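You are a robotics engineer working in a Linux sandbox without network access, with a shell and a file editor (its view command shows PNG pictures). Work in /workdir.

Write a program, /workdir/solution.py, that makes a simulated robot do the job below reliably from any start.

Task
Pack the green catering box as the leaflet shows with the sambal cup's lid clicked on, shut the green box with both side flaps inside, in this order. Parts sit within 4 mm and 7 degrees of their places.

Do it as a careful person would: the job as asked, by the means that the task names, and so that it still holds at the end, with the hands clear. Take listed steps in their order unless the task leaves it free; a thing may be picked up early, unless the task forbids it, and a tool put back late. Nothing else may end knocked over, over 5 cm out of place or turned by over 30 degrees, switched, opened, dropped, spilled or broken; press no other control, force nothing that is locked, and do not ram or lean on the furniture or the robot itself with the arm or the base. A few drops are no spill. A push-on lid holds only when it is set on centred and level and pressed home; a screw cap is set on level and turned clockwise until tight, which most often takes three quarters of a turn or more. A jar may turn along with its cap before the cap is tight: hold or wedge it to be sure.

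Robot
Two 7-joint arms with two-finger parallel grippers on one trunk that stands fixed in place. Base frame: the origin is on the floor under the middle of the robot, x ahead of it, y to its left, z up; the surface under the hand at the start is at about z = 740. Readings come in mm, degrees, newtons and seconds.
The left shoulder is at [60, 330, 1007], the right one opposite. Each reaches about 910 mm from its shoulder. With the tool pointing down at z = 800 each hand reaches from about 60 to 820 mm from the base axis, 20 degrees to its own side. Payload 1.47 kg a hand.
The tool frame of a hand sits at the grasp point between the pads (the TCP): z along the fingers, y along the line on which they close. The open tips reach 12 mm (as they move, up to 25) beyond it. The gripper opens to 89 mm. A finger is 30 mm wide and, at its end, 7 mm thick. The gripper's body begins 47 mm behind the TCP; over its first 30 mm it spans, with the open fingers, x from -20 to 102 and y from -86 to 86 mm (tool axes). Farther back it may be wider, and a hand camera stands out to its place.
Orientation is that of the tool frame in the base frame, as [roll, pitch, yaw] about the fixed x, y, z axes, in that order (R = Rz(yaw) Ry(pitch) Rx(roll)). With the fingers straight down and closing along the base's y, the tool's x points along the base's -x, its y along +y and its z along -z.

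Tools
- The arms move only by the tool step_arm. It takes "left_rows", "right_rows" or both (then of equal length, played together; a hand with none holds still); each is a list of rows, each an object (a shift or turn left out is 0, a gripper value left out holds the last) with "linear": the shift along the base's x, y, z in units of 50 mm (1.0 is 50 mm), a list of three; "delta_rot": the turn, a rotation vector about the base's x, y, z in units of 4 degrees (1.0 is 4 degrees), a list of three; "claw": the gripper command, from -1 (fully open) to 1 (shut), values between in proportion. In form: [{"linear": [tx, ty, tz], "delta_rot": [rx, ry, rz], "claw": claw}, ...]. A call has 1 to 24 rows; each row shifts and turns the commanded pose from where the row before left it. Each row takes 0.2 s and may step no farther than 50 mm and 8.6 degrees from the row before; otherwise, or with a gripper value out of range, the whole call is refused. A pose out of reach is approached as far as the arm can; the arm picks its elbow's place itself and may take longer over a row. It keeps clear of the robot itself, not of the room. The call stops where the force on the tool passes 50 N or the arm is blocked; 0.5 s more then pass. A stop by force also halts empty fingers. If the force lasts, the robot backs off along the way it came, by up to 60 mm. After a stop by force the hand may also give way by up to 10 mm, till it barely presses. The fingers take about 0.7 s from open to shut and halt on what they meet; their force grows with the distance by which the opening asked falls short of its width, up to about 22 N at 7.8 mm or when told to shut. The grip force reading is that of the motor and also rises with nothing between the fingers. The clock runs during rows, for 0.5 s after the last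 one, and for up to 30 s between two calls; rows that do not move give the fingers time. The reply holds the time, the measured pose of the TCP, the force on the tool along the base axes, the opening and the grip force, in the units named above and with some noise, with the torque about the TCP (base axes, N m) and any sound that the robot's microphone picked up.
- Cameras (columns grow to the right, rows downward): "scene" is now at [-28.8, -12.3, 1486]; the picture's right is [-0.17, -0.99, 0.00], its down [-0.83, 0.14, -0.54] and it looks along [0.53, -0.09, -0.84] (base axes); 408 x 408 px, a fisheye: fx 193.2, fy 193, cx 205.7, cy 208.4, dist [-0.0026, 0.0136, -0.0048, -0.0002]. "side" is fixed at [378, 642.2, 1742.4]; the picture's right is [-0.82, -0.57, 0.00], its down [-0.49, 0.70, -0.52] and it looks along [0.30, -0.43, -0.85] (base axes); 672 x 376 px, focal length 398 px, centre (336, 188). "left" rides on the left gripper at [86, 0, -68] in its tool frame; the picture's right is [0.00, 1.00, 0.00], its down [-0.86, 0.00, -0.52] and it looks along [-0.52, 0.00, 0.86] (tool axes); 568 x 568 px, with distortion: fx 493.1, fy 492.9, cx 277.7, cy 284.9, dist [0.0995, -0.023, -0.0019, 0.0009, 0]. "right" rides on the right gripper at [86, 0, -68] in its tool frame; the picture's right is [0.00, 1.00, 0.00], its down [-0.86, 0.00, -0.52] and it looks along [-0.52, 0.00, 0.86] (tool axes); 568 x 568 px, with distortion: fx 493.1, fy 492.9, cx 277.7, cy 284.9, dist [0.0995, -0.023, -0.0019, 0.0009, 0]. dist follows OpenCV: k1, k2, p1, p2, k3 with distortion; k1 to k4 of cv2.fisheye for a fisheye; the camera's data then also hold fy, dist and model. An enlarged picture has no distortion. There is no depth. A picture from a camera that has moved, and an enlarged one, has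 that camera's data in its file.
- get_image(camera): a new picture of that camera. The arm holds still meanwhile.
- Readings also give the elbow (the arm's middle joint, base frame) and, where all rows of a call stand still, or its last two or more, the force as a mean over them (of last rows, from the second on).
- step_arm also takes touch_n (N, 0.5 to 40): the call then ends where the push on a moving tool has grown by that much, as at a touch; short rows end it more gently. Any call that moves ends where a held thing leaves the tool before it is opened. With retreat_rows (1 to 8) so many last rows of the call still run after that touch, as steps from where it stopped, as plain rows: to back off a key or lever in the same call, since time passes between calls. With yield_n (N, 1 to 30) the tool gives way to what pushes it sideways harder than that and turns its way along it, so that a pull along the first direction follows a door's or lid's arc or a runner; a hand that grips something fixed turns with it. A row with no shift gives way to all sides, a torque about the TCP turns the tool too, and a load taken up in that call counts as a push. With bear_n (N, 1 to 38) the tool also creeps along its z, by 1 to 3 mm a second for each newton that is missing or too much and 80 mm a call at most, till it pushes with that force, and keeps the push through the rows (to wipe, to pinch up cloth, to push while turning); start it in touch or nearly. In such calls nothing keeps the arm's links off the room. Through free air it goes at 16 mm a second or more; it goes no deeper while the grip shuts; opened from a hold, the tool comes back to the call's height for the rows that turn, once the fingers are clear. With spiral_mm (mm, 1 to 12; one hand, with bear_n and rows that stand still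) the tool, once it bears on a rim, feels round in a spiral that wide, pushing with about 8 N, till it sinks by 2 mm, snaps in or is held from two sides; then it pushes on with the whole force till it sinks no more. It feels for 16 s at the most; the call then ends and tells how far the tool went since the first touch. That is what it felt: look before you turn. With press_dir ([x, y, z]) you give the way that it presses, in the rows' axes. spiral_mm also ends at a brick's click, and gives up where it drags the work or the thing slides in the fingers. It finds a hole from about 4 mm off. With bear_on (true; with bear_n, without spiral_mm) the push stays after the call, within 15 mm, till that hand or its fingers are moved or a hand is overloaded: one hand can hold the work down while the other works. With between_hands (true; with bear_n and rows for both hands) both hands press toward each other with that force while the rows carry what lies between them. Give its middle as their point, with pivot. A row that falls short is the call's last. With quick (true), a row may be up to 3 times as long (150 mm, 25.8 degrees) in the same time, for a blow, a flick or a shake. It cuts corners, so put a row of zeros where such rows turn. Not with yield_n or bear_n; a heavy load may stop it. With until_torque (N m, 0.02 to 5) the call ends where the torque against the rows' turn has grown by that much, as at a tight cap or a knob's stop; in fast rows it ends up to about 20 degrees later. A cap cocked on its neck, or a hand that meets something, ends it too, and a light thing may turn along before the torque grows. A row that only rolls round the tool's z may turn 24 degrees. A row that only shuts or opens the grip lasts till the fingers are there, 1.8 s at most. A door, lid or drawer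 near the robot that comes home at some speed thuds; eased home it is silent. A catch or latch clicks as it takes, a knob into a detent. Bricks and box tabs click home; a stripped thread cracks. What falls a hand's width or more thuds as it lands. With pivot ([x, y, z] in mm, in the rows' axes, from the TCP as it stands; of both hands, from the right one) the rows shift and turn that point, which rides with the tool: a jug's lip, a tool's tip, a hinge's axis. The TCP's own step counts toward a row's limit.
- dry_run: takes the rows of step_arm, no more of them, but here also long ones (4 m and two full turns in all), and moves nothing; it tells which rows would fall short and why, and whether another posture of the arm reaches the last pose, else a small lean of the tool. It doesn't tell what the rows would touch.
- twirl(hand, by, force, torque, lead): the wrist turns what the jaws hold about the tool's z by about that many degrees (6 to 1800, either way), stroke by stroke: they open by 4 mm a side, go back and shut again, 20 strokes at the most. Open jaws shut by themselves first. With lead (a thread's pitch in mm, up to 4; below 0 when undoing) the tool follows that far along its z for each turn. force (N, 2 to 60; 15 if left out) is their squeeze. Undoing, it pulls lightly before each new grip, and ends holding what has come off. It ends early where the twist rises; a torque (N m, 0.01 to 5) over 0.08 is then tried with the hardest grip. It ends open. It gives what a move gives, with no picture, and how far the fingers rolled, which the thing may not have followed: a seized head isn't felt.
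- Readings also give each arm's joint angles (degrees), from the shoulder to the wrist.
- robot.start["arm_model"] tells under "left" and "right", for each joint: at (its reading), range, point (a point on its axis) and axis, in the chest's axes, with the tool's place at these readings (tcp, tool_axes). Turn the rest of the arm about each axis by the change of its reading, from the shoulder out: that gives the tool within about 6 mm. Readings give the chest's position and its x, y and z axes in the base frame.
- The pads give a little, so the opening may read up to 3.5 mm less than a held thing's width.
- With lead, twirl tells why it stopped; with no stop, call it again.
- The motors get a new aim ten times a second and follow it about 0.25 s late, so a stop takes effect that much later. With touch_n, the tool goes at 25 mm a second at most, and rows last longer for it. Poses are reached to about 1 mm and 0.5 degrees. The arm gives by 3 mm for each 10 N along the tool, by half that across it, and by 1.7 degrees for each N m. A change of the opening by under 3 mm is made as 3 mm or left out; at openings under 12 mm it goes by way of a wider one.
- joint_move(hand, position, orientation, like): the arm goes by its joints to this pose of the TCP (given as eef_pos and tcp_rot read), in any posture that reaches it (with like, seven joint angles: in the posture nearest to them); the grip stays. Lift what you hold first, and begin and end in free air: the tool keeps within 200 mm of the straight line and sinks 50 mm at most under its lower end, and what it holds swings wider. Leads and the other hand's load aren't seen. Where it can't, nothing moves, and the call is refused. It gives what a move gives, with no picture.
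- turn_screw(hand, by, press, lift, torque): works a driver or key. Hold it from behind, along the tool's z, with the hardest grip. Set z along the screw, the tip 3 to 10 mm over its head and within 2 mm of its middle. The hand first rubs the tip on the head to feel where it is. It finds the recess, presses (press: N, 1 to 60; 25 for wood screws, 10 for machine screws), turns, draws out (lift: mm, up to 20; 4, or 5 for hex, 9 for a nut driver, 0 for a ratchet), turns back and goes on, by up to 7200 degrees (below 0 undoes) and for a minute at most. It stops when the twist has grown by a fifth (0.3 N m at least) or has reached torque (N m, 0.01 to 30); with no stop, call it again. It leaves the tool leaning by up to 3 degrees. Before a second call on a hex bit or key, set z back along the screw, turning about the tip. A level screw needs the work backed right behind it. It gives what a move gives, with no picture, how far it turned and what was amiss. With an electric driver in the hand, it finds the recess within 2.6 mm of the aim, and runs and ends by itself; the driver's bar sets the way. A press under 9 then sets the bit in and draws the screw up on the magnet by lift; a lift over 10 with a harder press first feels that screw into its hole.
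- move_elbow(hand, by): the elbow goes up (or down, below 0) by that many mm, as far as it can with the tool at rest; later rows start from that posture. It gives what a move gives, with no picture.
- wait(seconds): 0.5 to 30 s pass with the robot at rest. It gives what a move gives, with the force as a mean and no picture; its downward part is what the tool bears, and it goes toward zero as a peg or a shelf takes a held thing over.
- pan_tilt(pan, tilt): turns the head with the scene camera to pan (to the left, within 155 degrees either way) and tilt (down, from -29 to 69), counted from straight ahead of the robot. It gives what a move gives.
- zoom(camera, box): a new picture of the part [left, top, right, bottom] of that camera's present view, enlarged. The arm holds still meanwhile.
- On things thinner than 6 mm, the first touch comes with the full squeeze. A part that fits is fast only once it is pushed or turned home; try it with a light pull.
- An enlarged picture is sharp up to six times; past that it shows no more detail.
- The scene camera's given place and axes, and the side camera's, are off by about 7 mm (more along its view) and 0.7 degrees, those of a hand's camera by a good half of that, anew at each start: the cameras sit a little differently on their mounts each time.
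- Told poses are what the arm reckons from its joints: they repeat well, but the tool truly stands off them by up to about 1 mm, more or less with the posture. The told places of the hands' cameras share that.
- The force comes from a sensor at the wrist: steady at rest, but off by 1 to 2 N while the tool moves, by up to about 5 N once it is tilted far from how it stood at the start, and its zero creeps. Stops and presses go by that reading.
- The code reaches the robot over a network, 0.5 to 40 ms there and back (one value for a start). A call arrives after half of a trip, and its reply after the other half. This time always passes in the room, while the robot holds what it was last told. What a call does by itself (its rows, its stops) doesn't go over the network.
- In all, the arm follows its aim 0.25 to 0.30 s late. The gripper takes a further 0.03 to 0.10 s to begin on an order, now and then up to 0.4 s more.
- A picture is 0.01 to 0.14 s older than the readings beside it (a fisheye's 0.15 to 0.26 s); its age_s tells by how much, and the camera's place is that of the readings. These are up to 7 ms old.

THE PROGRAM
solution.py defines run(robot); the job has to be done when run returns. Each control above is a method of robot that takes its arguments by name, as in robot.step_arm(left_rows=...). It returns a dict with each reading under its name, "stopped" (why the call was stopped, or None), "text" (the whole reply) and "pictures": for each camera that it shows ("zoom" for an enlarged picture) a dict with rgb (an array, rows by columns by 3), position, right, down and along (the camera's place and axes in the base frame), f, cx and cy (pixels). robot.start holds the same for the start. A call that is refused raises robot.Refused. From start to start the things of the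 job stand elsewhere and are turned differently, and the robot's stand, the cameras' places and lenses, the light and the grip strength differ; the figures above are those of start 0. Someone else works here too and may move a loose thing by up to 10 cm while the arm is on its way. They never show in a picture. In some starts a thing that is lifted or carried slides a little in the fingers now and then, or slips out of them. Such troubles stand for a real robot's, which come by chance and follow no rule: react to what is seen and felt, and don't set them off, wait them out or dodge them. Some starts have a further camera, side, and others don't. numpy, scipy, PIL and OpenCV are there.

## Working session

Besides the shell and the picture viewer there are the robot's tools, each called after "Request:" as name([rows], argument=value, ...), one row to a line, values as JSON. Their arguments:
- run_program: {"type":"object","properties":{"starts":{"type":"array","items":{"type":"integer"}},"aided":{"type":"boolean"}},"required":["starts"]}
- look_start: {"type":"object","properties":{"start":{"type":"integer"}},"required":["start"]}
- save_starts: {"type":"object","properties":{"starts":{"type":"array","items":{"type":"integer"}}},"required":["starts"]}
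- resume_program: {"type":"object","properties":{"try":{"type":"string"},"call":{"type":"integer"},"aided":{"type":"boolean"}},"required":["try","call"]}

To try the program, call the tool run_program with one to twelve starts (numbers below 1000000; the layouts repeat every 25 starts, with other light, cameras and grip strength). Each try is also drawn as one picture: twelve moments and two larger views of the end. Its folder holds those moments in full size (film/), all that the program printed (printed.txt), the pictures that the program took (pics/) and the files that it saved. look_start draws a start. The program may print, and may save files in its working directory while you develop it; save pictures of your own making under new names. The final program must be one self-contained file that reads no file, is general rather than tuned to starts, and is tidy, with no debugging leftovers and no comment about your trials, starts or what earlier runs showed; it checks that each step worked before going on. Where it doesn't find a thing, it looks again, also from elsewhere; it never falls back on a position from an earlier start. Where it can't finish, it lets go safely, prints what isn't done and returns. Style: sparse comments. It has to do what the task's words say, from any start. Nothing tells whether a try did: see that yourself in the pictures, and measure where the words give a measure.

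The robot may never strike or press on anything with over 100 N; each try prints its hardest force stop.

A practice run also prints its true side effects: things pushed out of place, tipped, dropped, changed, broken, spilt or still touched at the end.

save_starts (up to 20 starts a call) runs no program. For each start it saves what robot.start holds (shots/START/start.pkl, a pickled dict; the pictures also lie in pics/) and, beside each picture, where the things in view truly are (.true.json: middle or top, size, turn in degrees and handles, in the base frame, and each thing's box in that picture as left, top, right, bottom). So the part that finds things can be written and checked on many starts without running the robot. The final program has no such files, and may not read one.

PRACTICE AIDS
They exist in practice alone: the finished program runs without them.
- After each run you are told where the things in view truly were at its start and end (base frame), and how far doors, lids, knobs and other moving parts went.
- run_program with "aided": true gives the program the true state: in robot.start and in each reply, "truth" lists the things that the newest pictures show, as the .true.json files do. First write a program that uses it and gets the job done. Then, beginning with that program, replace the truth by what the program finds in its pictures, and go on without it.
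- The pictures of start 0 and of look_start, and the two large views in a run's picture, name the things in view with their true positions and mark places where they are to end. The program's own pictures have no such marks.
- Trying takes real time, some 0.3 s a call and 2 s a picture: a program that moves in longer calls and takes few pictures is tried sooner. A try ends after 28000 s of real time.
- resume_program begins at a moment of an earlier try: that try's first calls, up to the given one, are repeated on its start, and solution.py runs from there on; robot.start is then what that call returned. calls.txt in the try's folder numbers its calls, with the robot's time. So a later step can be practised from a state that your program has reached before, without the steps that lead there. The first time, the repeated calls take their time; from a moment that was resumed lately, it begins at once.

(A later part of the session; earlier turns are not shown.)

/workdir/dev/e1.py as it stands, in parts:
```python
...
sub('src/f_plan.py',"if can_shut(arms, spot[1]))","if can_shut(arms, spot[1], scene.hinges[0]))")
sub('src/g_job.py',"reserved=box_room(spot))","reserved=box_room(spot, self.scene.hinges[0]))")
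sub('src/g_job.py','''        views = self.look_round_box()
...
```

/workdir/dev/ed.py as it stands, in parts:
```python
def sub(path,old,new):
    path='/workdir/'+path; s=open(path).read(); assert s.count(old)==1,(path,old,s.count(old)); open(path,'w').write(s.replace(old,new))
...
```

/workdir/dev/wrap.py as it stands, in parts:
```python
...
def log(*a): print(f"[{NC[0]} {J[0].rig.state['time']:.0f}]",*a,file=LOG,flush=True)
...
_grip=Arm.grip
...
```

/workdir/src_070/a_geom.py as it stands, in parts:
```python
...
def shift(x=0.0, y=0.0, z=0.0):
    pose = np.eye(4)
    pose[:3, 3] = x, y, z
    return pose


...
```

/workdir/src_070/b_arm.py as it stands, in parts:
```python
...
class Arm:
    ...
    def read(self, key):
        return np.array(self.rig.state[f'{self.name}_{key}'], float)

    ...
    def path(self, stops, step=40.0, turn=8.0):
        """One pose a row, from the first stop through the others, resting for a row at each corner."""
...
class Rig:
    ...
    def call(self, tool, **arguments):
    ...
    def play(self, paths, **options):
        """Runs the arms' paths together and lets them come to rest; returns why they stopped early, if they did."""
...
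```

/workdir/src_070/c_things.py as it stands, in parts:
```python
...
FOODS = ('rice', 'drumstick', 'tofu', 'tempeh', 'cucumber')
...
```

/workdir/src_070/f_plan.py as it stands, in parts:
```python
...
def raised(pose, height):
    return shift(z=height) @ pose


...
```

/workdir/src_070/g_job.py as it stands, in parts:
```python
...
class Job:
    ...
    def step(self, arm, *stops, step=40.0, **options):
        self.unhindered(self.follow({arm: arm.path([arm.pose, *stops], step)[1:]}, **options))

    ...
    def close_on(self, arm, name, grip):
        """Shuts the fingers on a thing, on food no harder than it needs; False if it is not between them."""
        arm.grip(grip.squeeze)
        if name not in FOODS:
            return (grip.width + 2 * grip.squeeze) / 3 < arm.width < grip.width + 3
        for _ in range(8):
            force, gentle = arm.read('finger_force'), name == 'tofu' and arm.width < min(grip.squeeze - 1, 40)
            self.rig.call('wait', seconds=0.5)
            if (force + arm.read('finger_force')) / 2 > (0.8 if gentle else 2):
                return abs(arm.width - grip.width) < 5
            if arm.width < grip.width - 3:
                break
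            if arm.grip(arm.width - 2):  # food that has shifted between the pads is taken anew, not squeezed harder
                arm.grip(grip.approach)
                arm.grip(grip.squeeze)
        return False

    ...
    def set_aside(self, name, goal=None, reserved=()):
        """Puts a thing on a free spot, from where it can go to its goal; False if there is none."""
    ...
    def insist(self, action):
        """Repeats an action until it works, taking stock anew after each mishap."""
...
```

Request:
run_program(starts=[163,131,122,111,160,64], aided=true)

```text
start 163: the program ran to its end; ended at 341 s after 328 calls; force stops 0; side effects: none; picture: runs/073_start163/film.png
truly, at the start (base frame, mm): green catering box middle [449.0, 11.0, 769.0], turned -10.0 degrees; divided liner middle [460.0, 241.0, 753.0], turned -102.0 degrees; paper rice parcel middle [690.0, 282.0, 764.0], turned -103.0 degrees; baby cucumber middle [608.0, -199.0, 756.0], turned 18.0 degrees; fried drumstick middle [666.0, 175.0, 760.0], turned -95.0 degrees; sambal cup middle [463.0, -155.0, 755.0], turned -16.0 degrees; fried tofu middle [638.0, -257.0, 758.0], turned -67.0 degrees; fried tempeh middle [667.0, -313.0, 760.0], turned -58.0 degrees; sambal cup lid middle [833.0, -93.0, 745.0], turned 7.0 degrees; box lid middle [463.0, 96.0, 865.0], turned to -8.1 degrees (shut 97.0, open 0.0); lid side flap middle [342.0, 115.0, 856.0], turned to -0.0 degrees (shut 101.0, open 0.0); lid side flap middle [584.0, 74.0, 856.0], turned to -0.0 degrees (shut 101.0, open 0.0); shallow steel dish middle [676.0, 219.0, 746.0], turned -103.0 degrees; shallow steel dish middle [638.0, -257.0, 746.0], turned -62.0 degrees
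truly, at the end (base frame, mm): green catering box middle [449.0, 11.0, 769.0], turned -10.0 degrees; divided liner middle [460.0, 241.0, 753.0], turned -102.0 degrees; paper rice parcel middle [690.0, 282.0, 764.0], turned -103.0 degrees; baby cucumber middle [608.0, -199.0, 756.0], turned 18.0 degrees; fried drumstick middle [666.0, 175.0, 760.0], turned -95.0 degrees; sambal cup middle [463.0, -155.0, 755.0], turned -16.0 degrees; fried tofu middle [640.0, -257.0, 758.0], turned -66.0 degrees; fried tempeh middle [667.0, -313.0, 760.0], turned -58.0 degrees; sambal cup lid middle [833.0, -93.0, 745.0], turned 7.0 degrees; shallow steel dish middle [638.0, -257.0, 746.0], turned -62.0 degrees; sweet soy bottle middle [921.0, -400.0, 829.0], turned -90.0 degrees; lid side flap middle [584.0, 74.0, 856.0], turned to -0.0 degrees (shut 101.0, open 0.0); box lid middle [463.0, 96.0, 865.0], turned to -8.1 degrees (shut 97.0, open 0.0); lid side flap middle [342.0, 115.0, 856.0], turned to -0.0 degrees (shut 101.0, open 0.0)
truly, parts that move: box lid turns from 97 (shut) to 0 (open) degrees: -8.1 at the start, -8.1 to -8.1 on the way, -8.1 at the end; lid side flap turns from 101 (shut) to 0 (open) degrees: -0 at the start, -0 to -0 on the way, -0 at the end; lid side flap turns from 101 (shut) to 0 (open) degrees: -0 at the start, -0 to -0 on the way, -0 at the end
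t=341 cpu=14

start 131: the program ran to its end; ended at 339 s after 327 calls; force stops 0; side effects: none; picture: runs/073_start131/film.png
truly, at the start (base frame, mm): green catering box middle [519.0, -57.0, 769.0], turned 148.0 degrees; divided liner middle [445.0, 223.0, 753.0], turned 88.0 degrees; paper rice parcel middle [723.0, 285.0, 764.0], turned -113.0 degrees; baby cucumber middle [673.0, -334.0, 756.0], turned -16.0 degrees; fried drumstick middle [681.0, 184.0, 760.0], turned -105.0 degrees; sambal cup middle [523.0, -250.0, 755.0], turned -126.0 degrees; fried tofu middle [666.0, -398.0, 758.0], turned -101.0 degrees; fried tempeh middle [660.0, -461.0, 760.0], turned -92.0 degrees; sambal cup lid middle [710.0, -141.0, 745.0], turned 2.0 degrees; lid side flap middle [578.0, -194.0, 856.0], turned to -0.0 degrees (shut 101.0, open 0.0); box lid middle [473.0, -130.0, 865.0], turned to -8.1 degrees (shut 97.0, open 0.0); lid side flap middle [370.0, -63.0, 856.0], turned to -0.0 degrees (shut 101.0, open 0.0); shallow steel dish middle [666.0, -398.0, 746.0], turned -96.0 degrees; shallow steel dish middle [698.0, 225.0, 746.0], turned -113.0 degrees
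truly, at the end (base frame, mm): green catering box middle [519.0, -57.0, 769.0], turned 148.0 degrees; divided liner middle [445.0, 223.0, 753.0], turned 88.0 degrees; paper rice parcel middle [723.0, 285.0, 764.0], turned -113.0 degrees; baby cucumber middle [673.0, -334.0, 756.0], turned -16.0 degrees; fried drumstick middle [681.0, 184.0, 760.0], turned -105.0 degrees; sambal cup middle [523.0, -250.0, 755.0], turned -126.0 degrees; fried tofu middle [667.0, -399.0, 758.0], turned -99.0 degrees; fried tempeh middle [660.0, -461.0, 760.0], turned -92.0 degrees; sambal cup lid middle [710.0, -141.0, 745.0], turned 2.0 degrees; shallow steel dish middle [666.0, -398.0, 746.0], turned -96.0 degrees; lid side flap middle [578.0, -194.0, 856.0], turned to -0.0 degrees (shut 101.0, open 0.0); sweet soy bottle middle [921.0, -500.0, 829.0], turned -90.0 degrees; box lid middle [473.0, -130.0, 865.0], turned to -8.1 degrees (shut 97.0, open 0.0); lid side flap middle [370.0, -63.0, 856.0], turned to -0.0 degrees (shut 101.0, open 0.0)
truly, parts that move: lid side flap turns from 101 (shut) to 0 (open) degrees: -0 at the start, -0 to -0 on the way, -0 at the end; box lid turns from 97 (shut) to 0 (open) degrees: -8.1 at the start, -8.1 to -8.1 on the way, -8.1 at the end; lid side flap turns from 101 (shut) to 0 (open) degrees: -0 at the start, -0 to -0 on the way, -0 at the end; lid side flap turns from 101 (shut) to 0 (open) degrees: -0 at the start, -0 to -0 on the way, -0 at the end
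t=339 cpu=13

start 122: the program ran to its end; ended at 355 s after 327 calls; force stops 0; side effects: none; picture: runs/073_start122/film.png
truly, at the start (base frame, mm): green catering box middle [551.0, -87.0, 769.0], turned 23.0 degrees; divided liner middle [512.0, 119.0, 753.0], turned -20.0 degrees; paper rice parcel middle [722.0, 272.0, 764.0], turned -85.0 degrees; baby cucumber middle [742.0, -296.0, 756.0], turned 14.0 degrees; fried drumstick middle [732.0, 163.0, 760.0], turned -77.0 degrees; sambal cup middle [434.0, -311.0, 755.0], turned -46.0 degrees; fried tofu middle [769.0, -355.0, 758.0], turned -71.0 degrees; fried tempeh middle [795.0, -412.0, 760.0], turned -62.0 degrees; sambal cup lid middle [599.0, -251.0, 745.0], turned -68.0 degrees; box lid middle [518.0, -7.0, 865.0], turned to -8.1 degrees (shut 97.0, open 0.0); lid side flap middle [405.0, -57.0, 856.0], turned to -0.0 degrees (shut 101.0, open 0.0); lid side flap middle [632.0, 38.0, 856.0], turned to -0.0 degrees (shut 101.0, open 0.0); shallow steel dish middle [728.0, 207.0, 746.0], turned -85.0 degrees
truly, at the end (base frame, mm): green catering box middle [551.0, -87.0, 769.0], turned 23.0 degrees; divided liner middle [512.0, 119.0, 753.0], turned -20.0 degrees; paper rice parcel middle [722.0, 272.0, 764.0], turned -85.0 degrees; baby cucumber middle [742.0, -296.0, 756.0], turned 14.0 degrees; fried drumstick middle [732.0, 163.0, 760.0], turned -77.0 degrees; sambal cup middle [434.0, -311.0, 755.0], turned -46.0 degrees; fried tofu middle [771.0, -354.0, 758.0], turned -69.0 degrees; fried tempeh middle [795.0, -412.0, 760.0], turned -62.0 degrees; sambal cup lid middle [599.0, -251.0, 745.0], turned -68.0 degrees; shallow steel dish middle [769.0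, -355.0, 746.0], turned -66.0 degrees; sweet soy bottle middle [921.0, -500.0, 829.0], turned -90.0 degrees; lid side flap middle [632.0, 38.0, 856.0], turned to -0.0 degrees (shut 101.0, open 0.0); box lid middle [518.0, -7.0, 865.0], turned to -8.1 degrees (shut 97.0, open 0.0)
truly, parts that move: box lid turns from 97 (shut) to 0 (open) degrees: -8.1 at the start, -8.1 to -8.1 on the way, -8.1 at the end; lid side flap turns from 101 (shut) to 0 (open) degrees: -0 at the start, -0 to -0 on the way, -0 at the end; lid side flap turns from 101 (shut) to 0 (open) degrees: -0 at the start, -0 to -0 on the way, -0 at the end; lid side flap turns from 101 (shut) to 0 (open) degrees: -0 at the start, -0 to -0 on the way, -0 at the end
t=355 cpu=14

start 111: the program ran to its end; ended at 356 s after 329 calls; force stops 0; side effects: none; picture: runs/073_start111/film.png
truly, at the start (base frame, mm): green catering box middle [560.0, 6.0, 769.0], turned -16.0 degrees; divided liner middle [484.0, 232.0, 753.0], turned -105.0 degrees; paper rice parcel middle [735.0, 320.0, 764.0], turned -81.0 degrees; baby cucumber middle [769.0, -221.0, 756.0], turned -5.0 degrees; fried drumstick middle [752.0, 212.0, 760.0], turned -73.0 degrees; sambal cup middle [452.0, -209.0, 755.0], turned 15.0 degrees; fried tofu middle [775.0, -285.0, 758.0], turned -90.0 degrees; fried tempeh middle [780.0, -348.0, 760.0], turned -81.0 degrees; sambal cup lid middle [774.0, -18.0, 745.0], turned -177.0 degrees; lid side flap middle [465.0, 122.0, 856.0], turned to -0.0 degrees (shut 101.0, open 0.0); box lid middle [584.0, 89.0, 865.0], turned to -8.1 degrees (shut 97.0, open 0.0); lid side flap middle [701.0, 53.0, 856.0], turned to -0.0 degrees (shut 101.0, open 0.0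)
truly, at the end (base frame, mm): green catering box middle [560.0, 6.0, 769.0], turned -16.0 degrees; divided liner middle [484.0, 232.0, 753.0], turned -105.0 degrees; paper rice parcel middle [735.0, 320.0, 764.0], turned -81.0 degrees; baby cucumber middle [769.0, -221.0, 756.0], turned -5.0 degrees; fried drumstick middle [752.0, 212.0, 760.0], turned -73.0 degrees; sambal cup middle [452.0, -209.0, 755.0], turned 15.0 degrees; fried tofu middle [779.0, -285.0, 758.0], turned -88.0 degrees; fried tempeh middle [780.0, -348.0, 760.0], turned -81.0 degrees; sambal cup lid middle [774.0, -18.0, 745.0], turned -177.0 degrees; shallow steel dish middle [775.0, -285.0, 746.0], turned -85.0 degrees; sweet soy bottle middle [971.0, -400.0, 829.0], turned -90.0 degrees; lid side flap middle [701.0, 53.0, 856.0], turned to -0.0 degrees (shut 101.0, open 0.0); lid side flap middle [465.0, 122.0, 856.0], turned to -0.0 degrees (shut 101.0, open 0.0); box lid middle [584.0, 89.0, 865.0], turned to -8.1 degrees (shut 97.0, open 0.0)
truly, parts that move: lid side flap turns from 101 (shut) to 0 (open) degrees: -0 at the start, -0 to -0 on the way, -0 at the end; box lid turns from 97 (shut) to 0 (open) degrees: -8.1 at the start, -8.1 to -8.1 on the way, -8.1 at the end; lid side flap turns from 101 (shut) to 0 (open) degrees: -0 at the start, -0 to -0 on the way, -0 at the end; lid side flap turns from 101 (shut) to 0 (open) degrees: -0 at the start, -0 to -0 on the way, -0 at the end
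t=356 cpu=14

start 160: the program ran to its end; ended at 352 s after 329 calls; force stops 0; side effects: none; picture: runs/073_start160/film.png
truly, at the start (base frame, mm): green catering box middle [661.0, -78.0, 769.0], turned 95.0 degrees; divided liner middle [422.0, -104.0, 753.0], turned 33.0 degrees; paper rice parcel middle [618.0, 313.0, 764.0], turned -62.0 degrees; baby cucumber middle [694.0, -317.0, 756.0], turned 9.0 degrees; fried drumstick middle [669.0, 216.0, 760.0], turned -54.0 degrees; sambal cup middle [500.0, -404.0, 755.0], turned -94.0 degrees; fried tofu middle [715.0, -379.0, 758.0], turned -76.0 degrees; fried tempeh middle [735.0, -438.0, 760.0], turned -67.0 degrees; sambal cup lid middle [522.0, -243.0, 745.0], turned -11.0 degrees; lid side flap middle [588.0, -207.0, 856.0], turned to -0.0 degrees (shut 101.0, open 0.0); box lid middle [575.0, -85.0, 865.0], turned to -8.1 degrees (shut 97.0, open 0.0); lid side flap middle [567.0, 37.0, 856.0], turned to -0.0 degrees (shut 101.0, open 0.0)
truly, at the end (base frame, mm): green catering box middle [661.0, -78.0, 769.0], turned 95.0 degrees; divided liner middle [422.0, -104.0, 753.0], turned 33.0 degrees; paper rice parcel middle [618.0, 313.0, 764.0], turned -62.0 degrees; baby cucumber middle [694.0, -317.0, 756.0], turned 9.0 degrees; fried drumstick middle [669.0, 216.0, 760.0], turned -54.0 degrees; sambal cup middle [500.0, -404.0, 755.0], turned -94.0 degrees; fried tofu middle [717.0, -380.0, 758.0], turned -74.0 degrees; fried tempeh middle [735.0, -438.0, 760.0], turned -67.0 degrees; sambal cup lid middle [522.0, -243.0, 745.0], turned -11.0 degrees; shallow steel dish middle [715.0, -379.0, 746.0], turned -71.0 degrees; lid side flap middle [588.0, -207.0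, 856.0], turned to -0.0 degrees (shut 101.0, open 0.0); sweet soy bottle middle [921.0, -500.0, 829.0], turned -90.0 degrees; box lid middle [575.0, -85.0, 865.0], turned to -8.1 degrees (shut 97.0, open 0.0); lid side flap middle [567.0, 37.0, 856.0], turned to -0.0 degrees (shut 101.0, open 0.0)
truly, parts that move: lid side flap turns from 101 (shut) to 0 (open) degrees: -0 at the start, -0 to -0 on the way, -0 at the end; box lid turns from 97 (shut) to 0 (open) degrees: -8.1 at the start, -8.1 to -8.1 on the way, -8.1 at the end; lid side flap turns from 101 (shut) to 0 (open) degrees: -0 at the start, -0 to -0 on the way, -0 at the end
t=352 cpu=13

start 64: the program ran to its end; ended at 352 s after 326 calls; force stops 0; side effects: none; picture: runs/073_start64/film.png
truly, at the start (base frame, mm): green catering box middle [585.0, -90.0, 769.0], turned 122.0 degrees; divided liner middle [439.0, 261.0, 753.0], turned -87.0 degrees; paper rice parcel middle [707.0, 258.0, 764.0], turned -92.0 degrees; baby cucumber middle [870.0, -221.0, 756.0], turned -42.0 degrees; fried drumstick middle [703.0, 148.0, 760.0], turned -84.0 degrees; sambal cup middle [606.0, -360.0, 755.0], turned 69.0 degrees; fried tofu middle [835.0, -276.0, 758.0], turned -127.0 degrees; fried tempeh middle [802.0, -330.0, 760.0], turned -118.0 degrees; sambal cup lid middle [431.0, -312.0, 745.0], turned 150.0 degrees; lid side flap middle [449.0, -30.0, 856.0], turned to -0.0 degrees (shut 101.0, open 0.0); box lid middle [512.0, -136.0, 865.0], turned to -8.1 degrees (shut 97.0, open 0.0); lid side flap middle [578.0, -239.0, 856.0], turned to -0.0 degrees (shut 101.0, open 0.0); shallow steel dish middle [705.0, 193.0, 746.0], turned -92.0 degrees
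truly, at the end (base frame, mm): green catering box middle [585.0, -90.0, 769.0], turned 122.0 degrees; divided liner middle [439.0, 261.0, 753.0], turned -87.0 degrees; paper rice parcel middle [707.0, 258.0, 764.0], turned -92.0 degrees; baby cucumber middle [870.0, -221.0, 756.0], turned -42.0 degrees; fried drumstick middle [703.0, 148.0, 760.0], turned -84.0 degrees; sambal cup middle [606.0, -360.0, 755.0], turned 69.0 degrees; fried tofu middle [837.0, -280.0, 758.0], turned -125.0 degrees; fried tempeh middle [802.0, -330.0, 760.0], turned -118.0 degrees; sambal cup lid middle [431.0, -312.0, 745.0], turned 150.0 degrees; shallow steel dish middle [835.0, -276.0, 746.0], turned -122.0 degrees; lid side flap middle [578.0, -239.0, 856.0], turned to -0.0 degrees (shut 101.0, open 0.0); box lid middle [512.0, -136.0, 865.0], turned to -8.1 degrees (shut 97.0, open 0.0)
truly, parts that move: lid side flap turns from 101 (shut) to 0 (open) degrees: -0 at the start, -0 to -0 on the way, -0 at the end; box lid turns from 97 (shut) to 0 (open) degrees: -8.1 at the start, -8.1 to -8.1 on the way, -8.1 at the end; lid side flap turns from 101 (shut) to 0 (open) degrees: -0 at the start, -0 to -0 on the way, -0 at the end; lid side flap turns from 101 (shut) to 0 (open) degrees: -0 at the start, -0 to -0 on the way, -0 at the end
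t=352 cpu=14
```

```bash
cd /workdir && cp solution_070.py solution.py; cat > /tmp/cyc.py <<'E'
import glob,sys
for f in sorted(glob.glob(f'runs/{sys.argv[1]}_*/log.txt')):
    L=[l.split('CYC ')[1].strip() for l in open(f) if 'CYC ' in l]
    last=None; s=''
    for l in L:
        p=l.split()
        if p[0]!=last: s+='\n   '+p[0]+':'; last=p[0]
        s+=' '+p[-1][1:]+('!' if '!' in l else '')
    print(f[9:-8],s)
    for l in L:
        if '!' in l: print('       ',l)
E
python3 /tmp/cyc.py 073
```

```text
start111 
   E: 23.8/1.0 23.0/1.6 23.8/1.3 23.0/1.6 23.8/1.2 23.0/1.4 23.8/1.8 23.0/1.8 23.8/1.1 23.0/1.5
   F: 23.8/1.4 23.0/1.4 23.8/1.1 23.0/1.7 23.8/1.4 23.0/1.3 23.8/0.6 23.0/1.6 23.8/0.7 23.0/1.7
   A: 23.8/1.1 22.6/1.7 22.6/1.8 22.6/1.8 22.6/1.7 22.6/1.9 23.8/1.8 24.2/1.0 22.6/1.9 22.6/2.0
   B: 23.8/1.2 23.8/0.9 24.2/0.4! 23.0/0.2 23.8/0.8 23.8/1.0 24.2/1.4 23.0/1.1 23.8/0.3 23.8/0.7
   C: 23.0/1.0 23.8/0.4 25.4/0.1 25.4/0.1 25.4/0.0 25.4/0.0 25.7/0.1 25.7/0.1 25.7/0.0 25.7/0.1
   V0: 22.6/0.3 23.0/1.5 23.0/0.2 22.6/0.9 23.0/0.9 23.0/1.3 25.4/0.1 25.4/0.1
        B 26.9/0.0(1.0) ~26.9/0.1 23.8/1.0(1.7)! ~24.2/0.4
start122 
   B: 23.7/1.3 23.7/0.4! 23.7/1.5 23.7/0.1! 23.7/0.0 23.7/0.0 23.7/0.0 23.7/0.1 23.7/0.1 23.7/0.1
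   F: 22.8/1.0 23.2/1.2 23.7/0.8 25.6/0.1 23.2/0.8 23.7/1.1 25.6/0.0 23.2/1.0 23.2/0.7 23.2/0.4
   A: 23.7/0.2 23.7/0.1 23.7/0.1 23.7/0.2 23.7/0.1 23.7/0.1 23.7/0.1 23.7/0.1 23.7/0.0 23.7/0.1
   E: 22.8/0.9 23.2/1.6 23.2/0.7 22.8/1.1 23.2/0.5 23.2/1.0 22.8/0.6 23.2/0.3 23.7/0.5 22.8/1.4
   C: 23.2/1.3 23.2/0.8 25.2/0.1 25.2/0.1 25.2/0.1 25.2/0.1 25.2/0.0 25.2/0.1 25.2/0.1 25.2/0.0
   V0: 22.8/1.1 23.2/1.3 23.2/0.2 25.2/0.1 25.2/0.0 25.2/0.1 25.2/0.0 25.2/0.1
        B 26.5/0.0(1.0) ~26.5/0.1 23.7/1.0(1.6)! ~23.7/0.4
        B 26.7/0.1(1.0) ~26.7/0.1 23.7/0.0(1.5)! ~23.7/0.1
start131 
   A: 23.8/0.4! 23.8/0.1 23.8/0.0 23.8/0.1 23.8/0.0 23.8/0.1 23.8/0.5 23.0/1.2 23.8/0.9 23.8/0.5
   F: 23.0/1.0 23.8/0.9 25.6/0.0 23.0/1.4 23.8/1.4 25.6/0.0 23.0/1.9 23.8/0.9 25.6/0.1 23.0/1.2
   B: 23.8/0.4 23.8/0.9 23.8/0.0 23.8/0.0 23.8/0.0 23.0/0.9 23.8/0.9 23.8/1.1 23.8/0.0 23.8/0.0
   E: 23.0/1.1 23.8/0.8 22.7/1.0 23.0/0.6 23.8/0.5 22.7/0.9 23.0/1.2 23.8/0.4 22.7/0.5 23.0/1.1
   C: 23.8/0.7 25.6/0.0 25.6/0.1 25.6/0.1 25.6/0.1 25.6/0.1 25.6/0.1 25.6/0.1 25.6/0.0 25.6/0.2
   V0: 22.7/0.6 23.0/0.4 23.8/1.3 22.7/0.4 23.0/1.0 23.8/1.2 22.7/1.0 23.0/1.0
        A 23.8/0.0(1.8)! ~23.8/0.4
start160 
   A: 23.7/1.8! 24.1/1.3 23.7/1.5 24.1/1.4 23.7/1.9 24.1/1.1 23.7/1.6 24.1/1.3 23.7/2.1 24.1/0.9
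   B: 23.7/1.3 24.1/1.3 23.1/0.9! 23.1/0.1 23.1/0.1 23.1/0.1 23.1/0.1 23.1/0.0 23.1/0.1 23.1/0.1
   F: 23.1/0.0 25.6/0.0 23.1/1.1 23.1/0.2 23.1/0.0 23.1/0.0 23.1/0.5 23.1/0.6 23.1/0.1 23.1/0.0
   E: 22.8/0.2 22.8/0.4 23.1/0.2 23.1/0.2 23.1/0.1 23.1/0.0 23.1/0.1 23.1/0.1 23.1/0.0 23.1/0.0
   C: 25.2/0.1 25.2/0.1 25.2/0.1 25.2/0.1 25.2/0.1 25.2/0.1 25.2/0.0 25.2/0.0 25.2/0.2 25.2/0.2
   V0: 22.8/1.0 23.1/1.2 23.1/0.5 23.1/0.7 23.1/0.0 23.1/0.0 23.1/0.1 23.1/0.1
        A 23.7/1.7(1.8)! ~23.7/1.8
        B 26.8/0.1(1.0) ~26.8/0.1 22.8/0.1(1.5)! ~23.1/0.9
start163 
   F: 23.6/1.0 25.6/0.8 23.2/1.6 23.6/1.5 23.6/1.0 23.2/2.2 23.6/1.5 23.2/1.7 23.6/1.2 23.2/1.8
   A: 23.6/1.5 23.6/1.3! 23.6/0.2 23.2/1.0 23.6/0.3 23.6/1.4 23.6/0.4 23.6/0.1 23.2/0.6 23.6/0.9
   B: 23.6/0.5 23.6/0.1 23.2/0.7 23.6/0.9 23.9/1.1 23.9/0.1 23.2/0.9 23.6/0.9 23.6/1.1 23.6/0.1
   E: 23.2/0.4 23.6/1.0 22.9/0.9 23.2/1.6 23.6/1.1 22.9/0.5 23.2/0.9 23.6/1.3 22.9/0.6 23.2/0.5
   C: 23.6/0.6 25.2/0.1 25.2/0.1 25.2/0.0 25.2/0.1 25.2/0.0 25.6/0.1 25.2/0.0 25.6/0.1 25.6/0.0
   V0: 22.9/0.4 23.2/1.1 23.6/1.0 22.9/0.5 23.2/1.1 23.6/0.7 22.9/1.1 23.2/1.1
        A 23.6/0.2(1.7)! ~23.6/1.3
start64 
   F: 24.8/0.0 22.8/0.1 22.8/0.1 22.8/0.0 22.8/0.8 22.8/0.1 22.8/0.0 22.8/0.0 22.8/0.1 22.8/0.1
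   E: 23.2/0.0 23.2/0.0 23.2/0.1 23.2/0.1 23.2/0.0 23.2/0.2 23.2/0.1 23.2/0.0 23.2/0.0 23.2/0.0
   A: 23.2/0.3 23.2/0.0 23.2/0.1 23.2/0.2 23.2/0.1 23.2/0.0 23.2/0.0 23.2/0.0 23.2/0.0 23.2/0.1
   B: 23.2/0.1 23.2/0.1 23.2/0.0 23.2/0.0 23.2/0.0 23.2/0.1 23.2/0.1 23.2/0.0 23.2/0.0 23.2/0.0
   C: 23.2/0.0 23.2/0.0 25.2/0.1 25.2/0.0 25.2/0.0 25.2/0.1 25.2/0.2 25.2/0.0 25.2/0.1 25.2/0.1
   V0: 25.2/0.2 25.2/0.2 25.2/0.0 25.2/0.0 25.2/0.0 25.2/0.1 22.8/0.1 22.8/0.2
```

```bash
cd /workdir && grep CYC runs/073_start64/log.txt | head -3 | cut -d' ' -f4-;  grep CYC runs/073_start163/log.txt | head -3 | cut -d' ' -f4-; for s in 122 131 160; do grep "CYC [EF]" runs/073_start$s/log.txt | cut -d' ' -f4- | awk '{printf "%s %s %s | ", $1,$4,$5}'; echo; done; grep -h CYC runs/073_*/log.txt | awk '$4!="A"{print $5}' | sed 's/.*(//;s/).*//' | sort | uniq -c | tr '\n' ' '; grep -h "CYC A" runs/073_*/log.txt | awk '{print $5}' | sed 's/.*(//' | sort | uniq -c | tr '\n' ' '
```

```text
F 26.0/0.2(1.0) ~26.0/0.1 24.8/0.1(1.6) ~24.8/0.0
F 26.0/0.0(1.0) ~26.0/0.1 22.8/0.4(1.0) ~22.8/0.1
F 26.0/0.1(1.0) ~26.0/0.1 22.8/0.0(0.9) ~22.8/0.1
F 25.9/0.0(1.0) ~25.9/0.1 23.6/1.4(0.9) ~23.6/1.0
F 25.6/0.0(0.9) ~25.6/0.1 25.2/0.0(1.5) ~25.6/0.8
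F 25.6/0.3(1.2) ~25.6/0.7 23.2/2.0(1.1) ~23.2/1.6
F 22.8/0.6(0.9) ~22.8/1.0 | F 23.2/1.5(0.9) ~23.2/1.2 | F 23.7/0.3(1.0) ~23.7/0.8 | F 25.6/0.0(1.4) ~25.6/0.1 | F 23.2/1.3(0.9) ~23.2/0.8 | F 23.7/0.7(1.0) ~23.7/1.1 | F 25.6/0.0(1.6) ~25.6/0.0 | F 23.2/0.9(0.9) ~23.2/1.0 | F 23.2/0.5(0.9) ~23.2/0.7 | F 23.2/0.1(1.0) ~23.2/0.4 | E 22.8/0.3(0.9) ~22.8/0.9 | E 23.2/0.8(1.0) ~23.2/1.6 | E 23.2/1.0(1.0) ~23.2/0.7 | E 22.8/1.2(0.9) ~22.8/1.1 | E 23.2/0.7(0.9) ~23.2/0.5 | E 23.2/0.6(1.0) ~23.2/1.0 | E 22.8/0.7(1.0) ~22.8/0.6 | E 22.8/0.4(0.9) ~23.2/0.3 | E 23.2/0.8(0.9) ~23.7/0.5 | E 22.8/0.9(1.0) ~22.8/1.4 | 
F 23.0/0.9(1.0) ~23.0/1.0 | F 23.0/0.7(0.9) ~23.8/0.9 | F 22.7/1.3(0.9) ~25.6/0.0 | F 23.0/0.9(0.9) ~23.0/1.4 | F 23.8/1.0(1.0) ~23.8/1.4 | F 25.6/0.0(1.9) ~25.6/0.0 | F 23.0/0.8(0.9) ~23.0/1.9 | F 23.8/1.6(0.9) ~23.8/0.9 | F 25.6/0.0(1.6) ~25.6/0.1 | F 23.0/1.2(1.0) ~23.0/1.2 | E 23.0/0.1(1.0) ~23.0/1.1 | E 23.8/0.9(1.0) ~23.8/0.8 | E 22.7/1.6(0.9) ~22.7/1.0 | E 23.0/0.6(0.9) ~23.0/0.6 | E 23.8/0.9(0.9) ~23.8/0.5 | E 22.7/0.9(1.0) ~22.7/0.9 | E 23.0/1.3(0.9) ~23.0/1.2 | E 23.8/0.9(0.9) ~23.8/0.4 | E 22.7/0.8(0.9) ~22.7/0.5 | E 23.0/0.5(0.9) ~23.0/1.1 | 
F 23.1/0.1(1.0) ~23.1/0.0 | F 25.6/0.1(1.5) ~25.6/0.0 | F 23.1/1.1(1.0) ~23.1/1.1 | F 23.1/0.3(0.9) ~23.1/0.2 | F 23.1/0.1(1.0) ~23.1/0.0 | F 23.1/0.0(0.9) ~23.1/0.0 | F 23.1/0.0(1.0) ~23.1/0.5 | F 23.1/0.4(1.0) ~23.1/0.6 | F 23.1/0.0(0.9) ~23.1/0.1 | F 23.1/0.0(1.0) ~23.1/0.0 | E 22.8/0.6(1.0) ~22.8/0.2 | E 22.8/1.1(0.9) ~22.8/0.4 | E 23.1/0.4(1.0) ~23.1/0.2 | E 23.1/0.6(0.9) ~23.1/0.2 | E 23.1/0.2(1.0) ~23.1/0.1 | E 23.1/0.1(1.0) ~23.1/0.0 | E 23.1/0.0(0.9) ~23.1/0.1 | E 23.1/0.1(1.0) ~23.1/0.1 | E 23.1/0.1(0.9) ~23.1/0.0 | E 23.1/0.2(1.6) ~23.1/0.0 | 
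    107 0.9     161 1.0      10 1.1       6 1.2       2 1.3       2 1.4      17 0.9)      31 1.0)       6 1.1)       3 1.2)       1 1.7)!       2 1.8)! 
```

```bash
cd /workdir && python3 - <<'E'
exec(open('dev/ed.py').read())
sub('src/g_job.py','''        arm.grip(grip.squeeze)
        if name not in FOODS:
            return (grip.width + 2 * grip.squeeze) / 3 < arm.width < grip.width + 3
        for _ in range(8):
            force, gentle = arm.read('finger_force'), name == 'tofu' and arm.width < min(grip.squeeze - 1, 40)
''','''        first = asked = grip.squeeze
        arm.grip(first)
        if name not in FOODS:
            return (grip.width + 2 * grip.squeeze) / 3 < arm.width < grip.width + 3
        for _ in range(12):
            force, gentle = arm.read('finger_force'), name == 'tofu' and arm.width < min(first - 1, 40)
''')
sub('src/g_job.py','''            if arm.grip(arm.width - 2):  # food that has shifted between the pads is taken anew, not squeezed harder
                arm.grip(grip.approach)
                arm.grip(grip.squeeze)
''','''            asked = min(arm.width - 2, asked - 0.7)
            if gentle or arm.grip(asked):  # loose tofu, or food that has shifted, is taken anew: a further step could crush it
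                first = asked = first - 0.8
                arm.grip(grip.approach)
                arm.grip(first)
''')
E
grep -n "Grip(" src/f_plan.py; cat > dev/x15.py <<'E'
# ---- dev only: the new close_on, repeated, with a lift test
WALL[0]=600
real=Job.close_on
OUT=[]
def grip(self,w):
    r=_grip(self,w); OUT.append(f"{w:.1f}>{self.width:.1f}/{self.read('finger_force'):.1f}"+('!' if r else '')) if w<40 else 0; return r
Arm.grip=grip
def close_on(job,arm,name,g):
    home=arm.pose; c00=np.array(TR['tofu']['centre'],float); events=0
    for i in range(12):
        job.rig.call('get_image',camera=arm.name); c0=np.array(TR['tofu']['centre'],float)
        at=shift(*(c0-c00)*(1,1,0))@home; job.step(arm,at); OUT.clear(); ok=real(job,arm,name,g); out=list(OUT)
        ev=sum('!' in o for o in out); events+=ev; rose=''
        if events:
            up=raised(at,20); job.rig.play({arm:arm.path([arm.pose,up],20)}); job.rig.play({arm:arm.path([arm.pose,up@shift(0,12,0),up],28)})
            job.rig.call('get_image',camera=arm.name); rose=TR['tofu']['centre'][2]-c0[2]
            if rose<10: arm.grip(44)
            job.rig.play({arm:arm.path([arm.pose,raised(at,0.7)],10)},touch_n=3)
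        log('CYC',ok,*out,'rose',rose); arm.grip(44)
        if events>ev: break
    job.step(arm,raised(home,90))
    raise KeyError
def _run(robot):
    job=Job(robot); job.insist(job.survey)
    Job.close_on=close_on
    try: job.insist(lambda: job.set_aside('tofu'))
    except (KeyError,Trouble) as e: log('END',repr(e))
    TR.clear()
E
./dev.sh dev/x15.py
```

```text
189:        grip = Grip(*np.minimum(np.array(GRIP[name][:4]) + wider, OPEN), np.eye(4))
```

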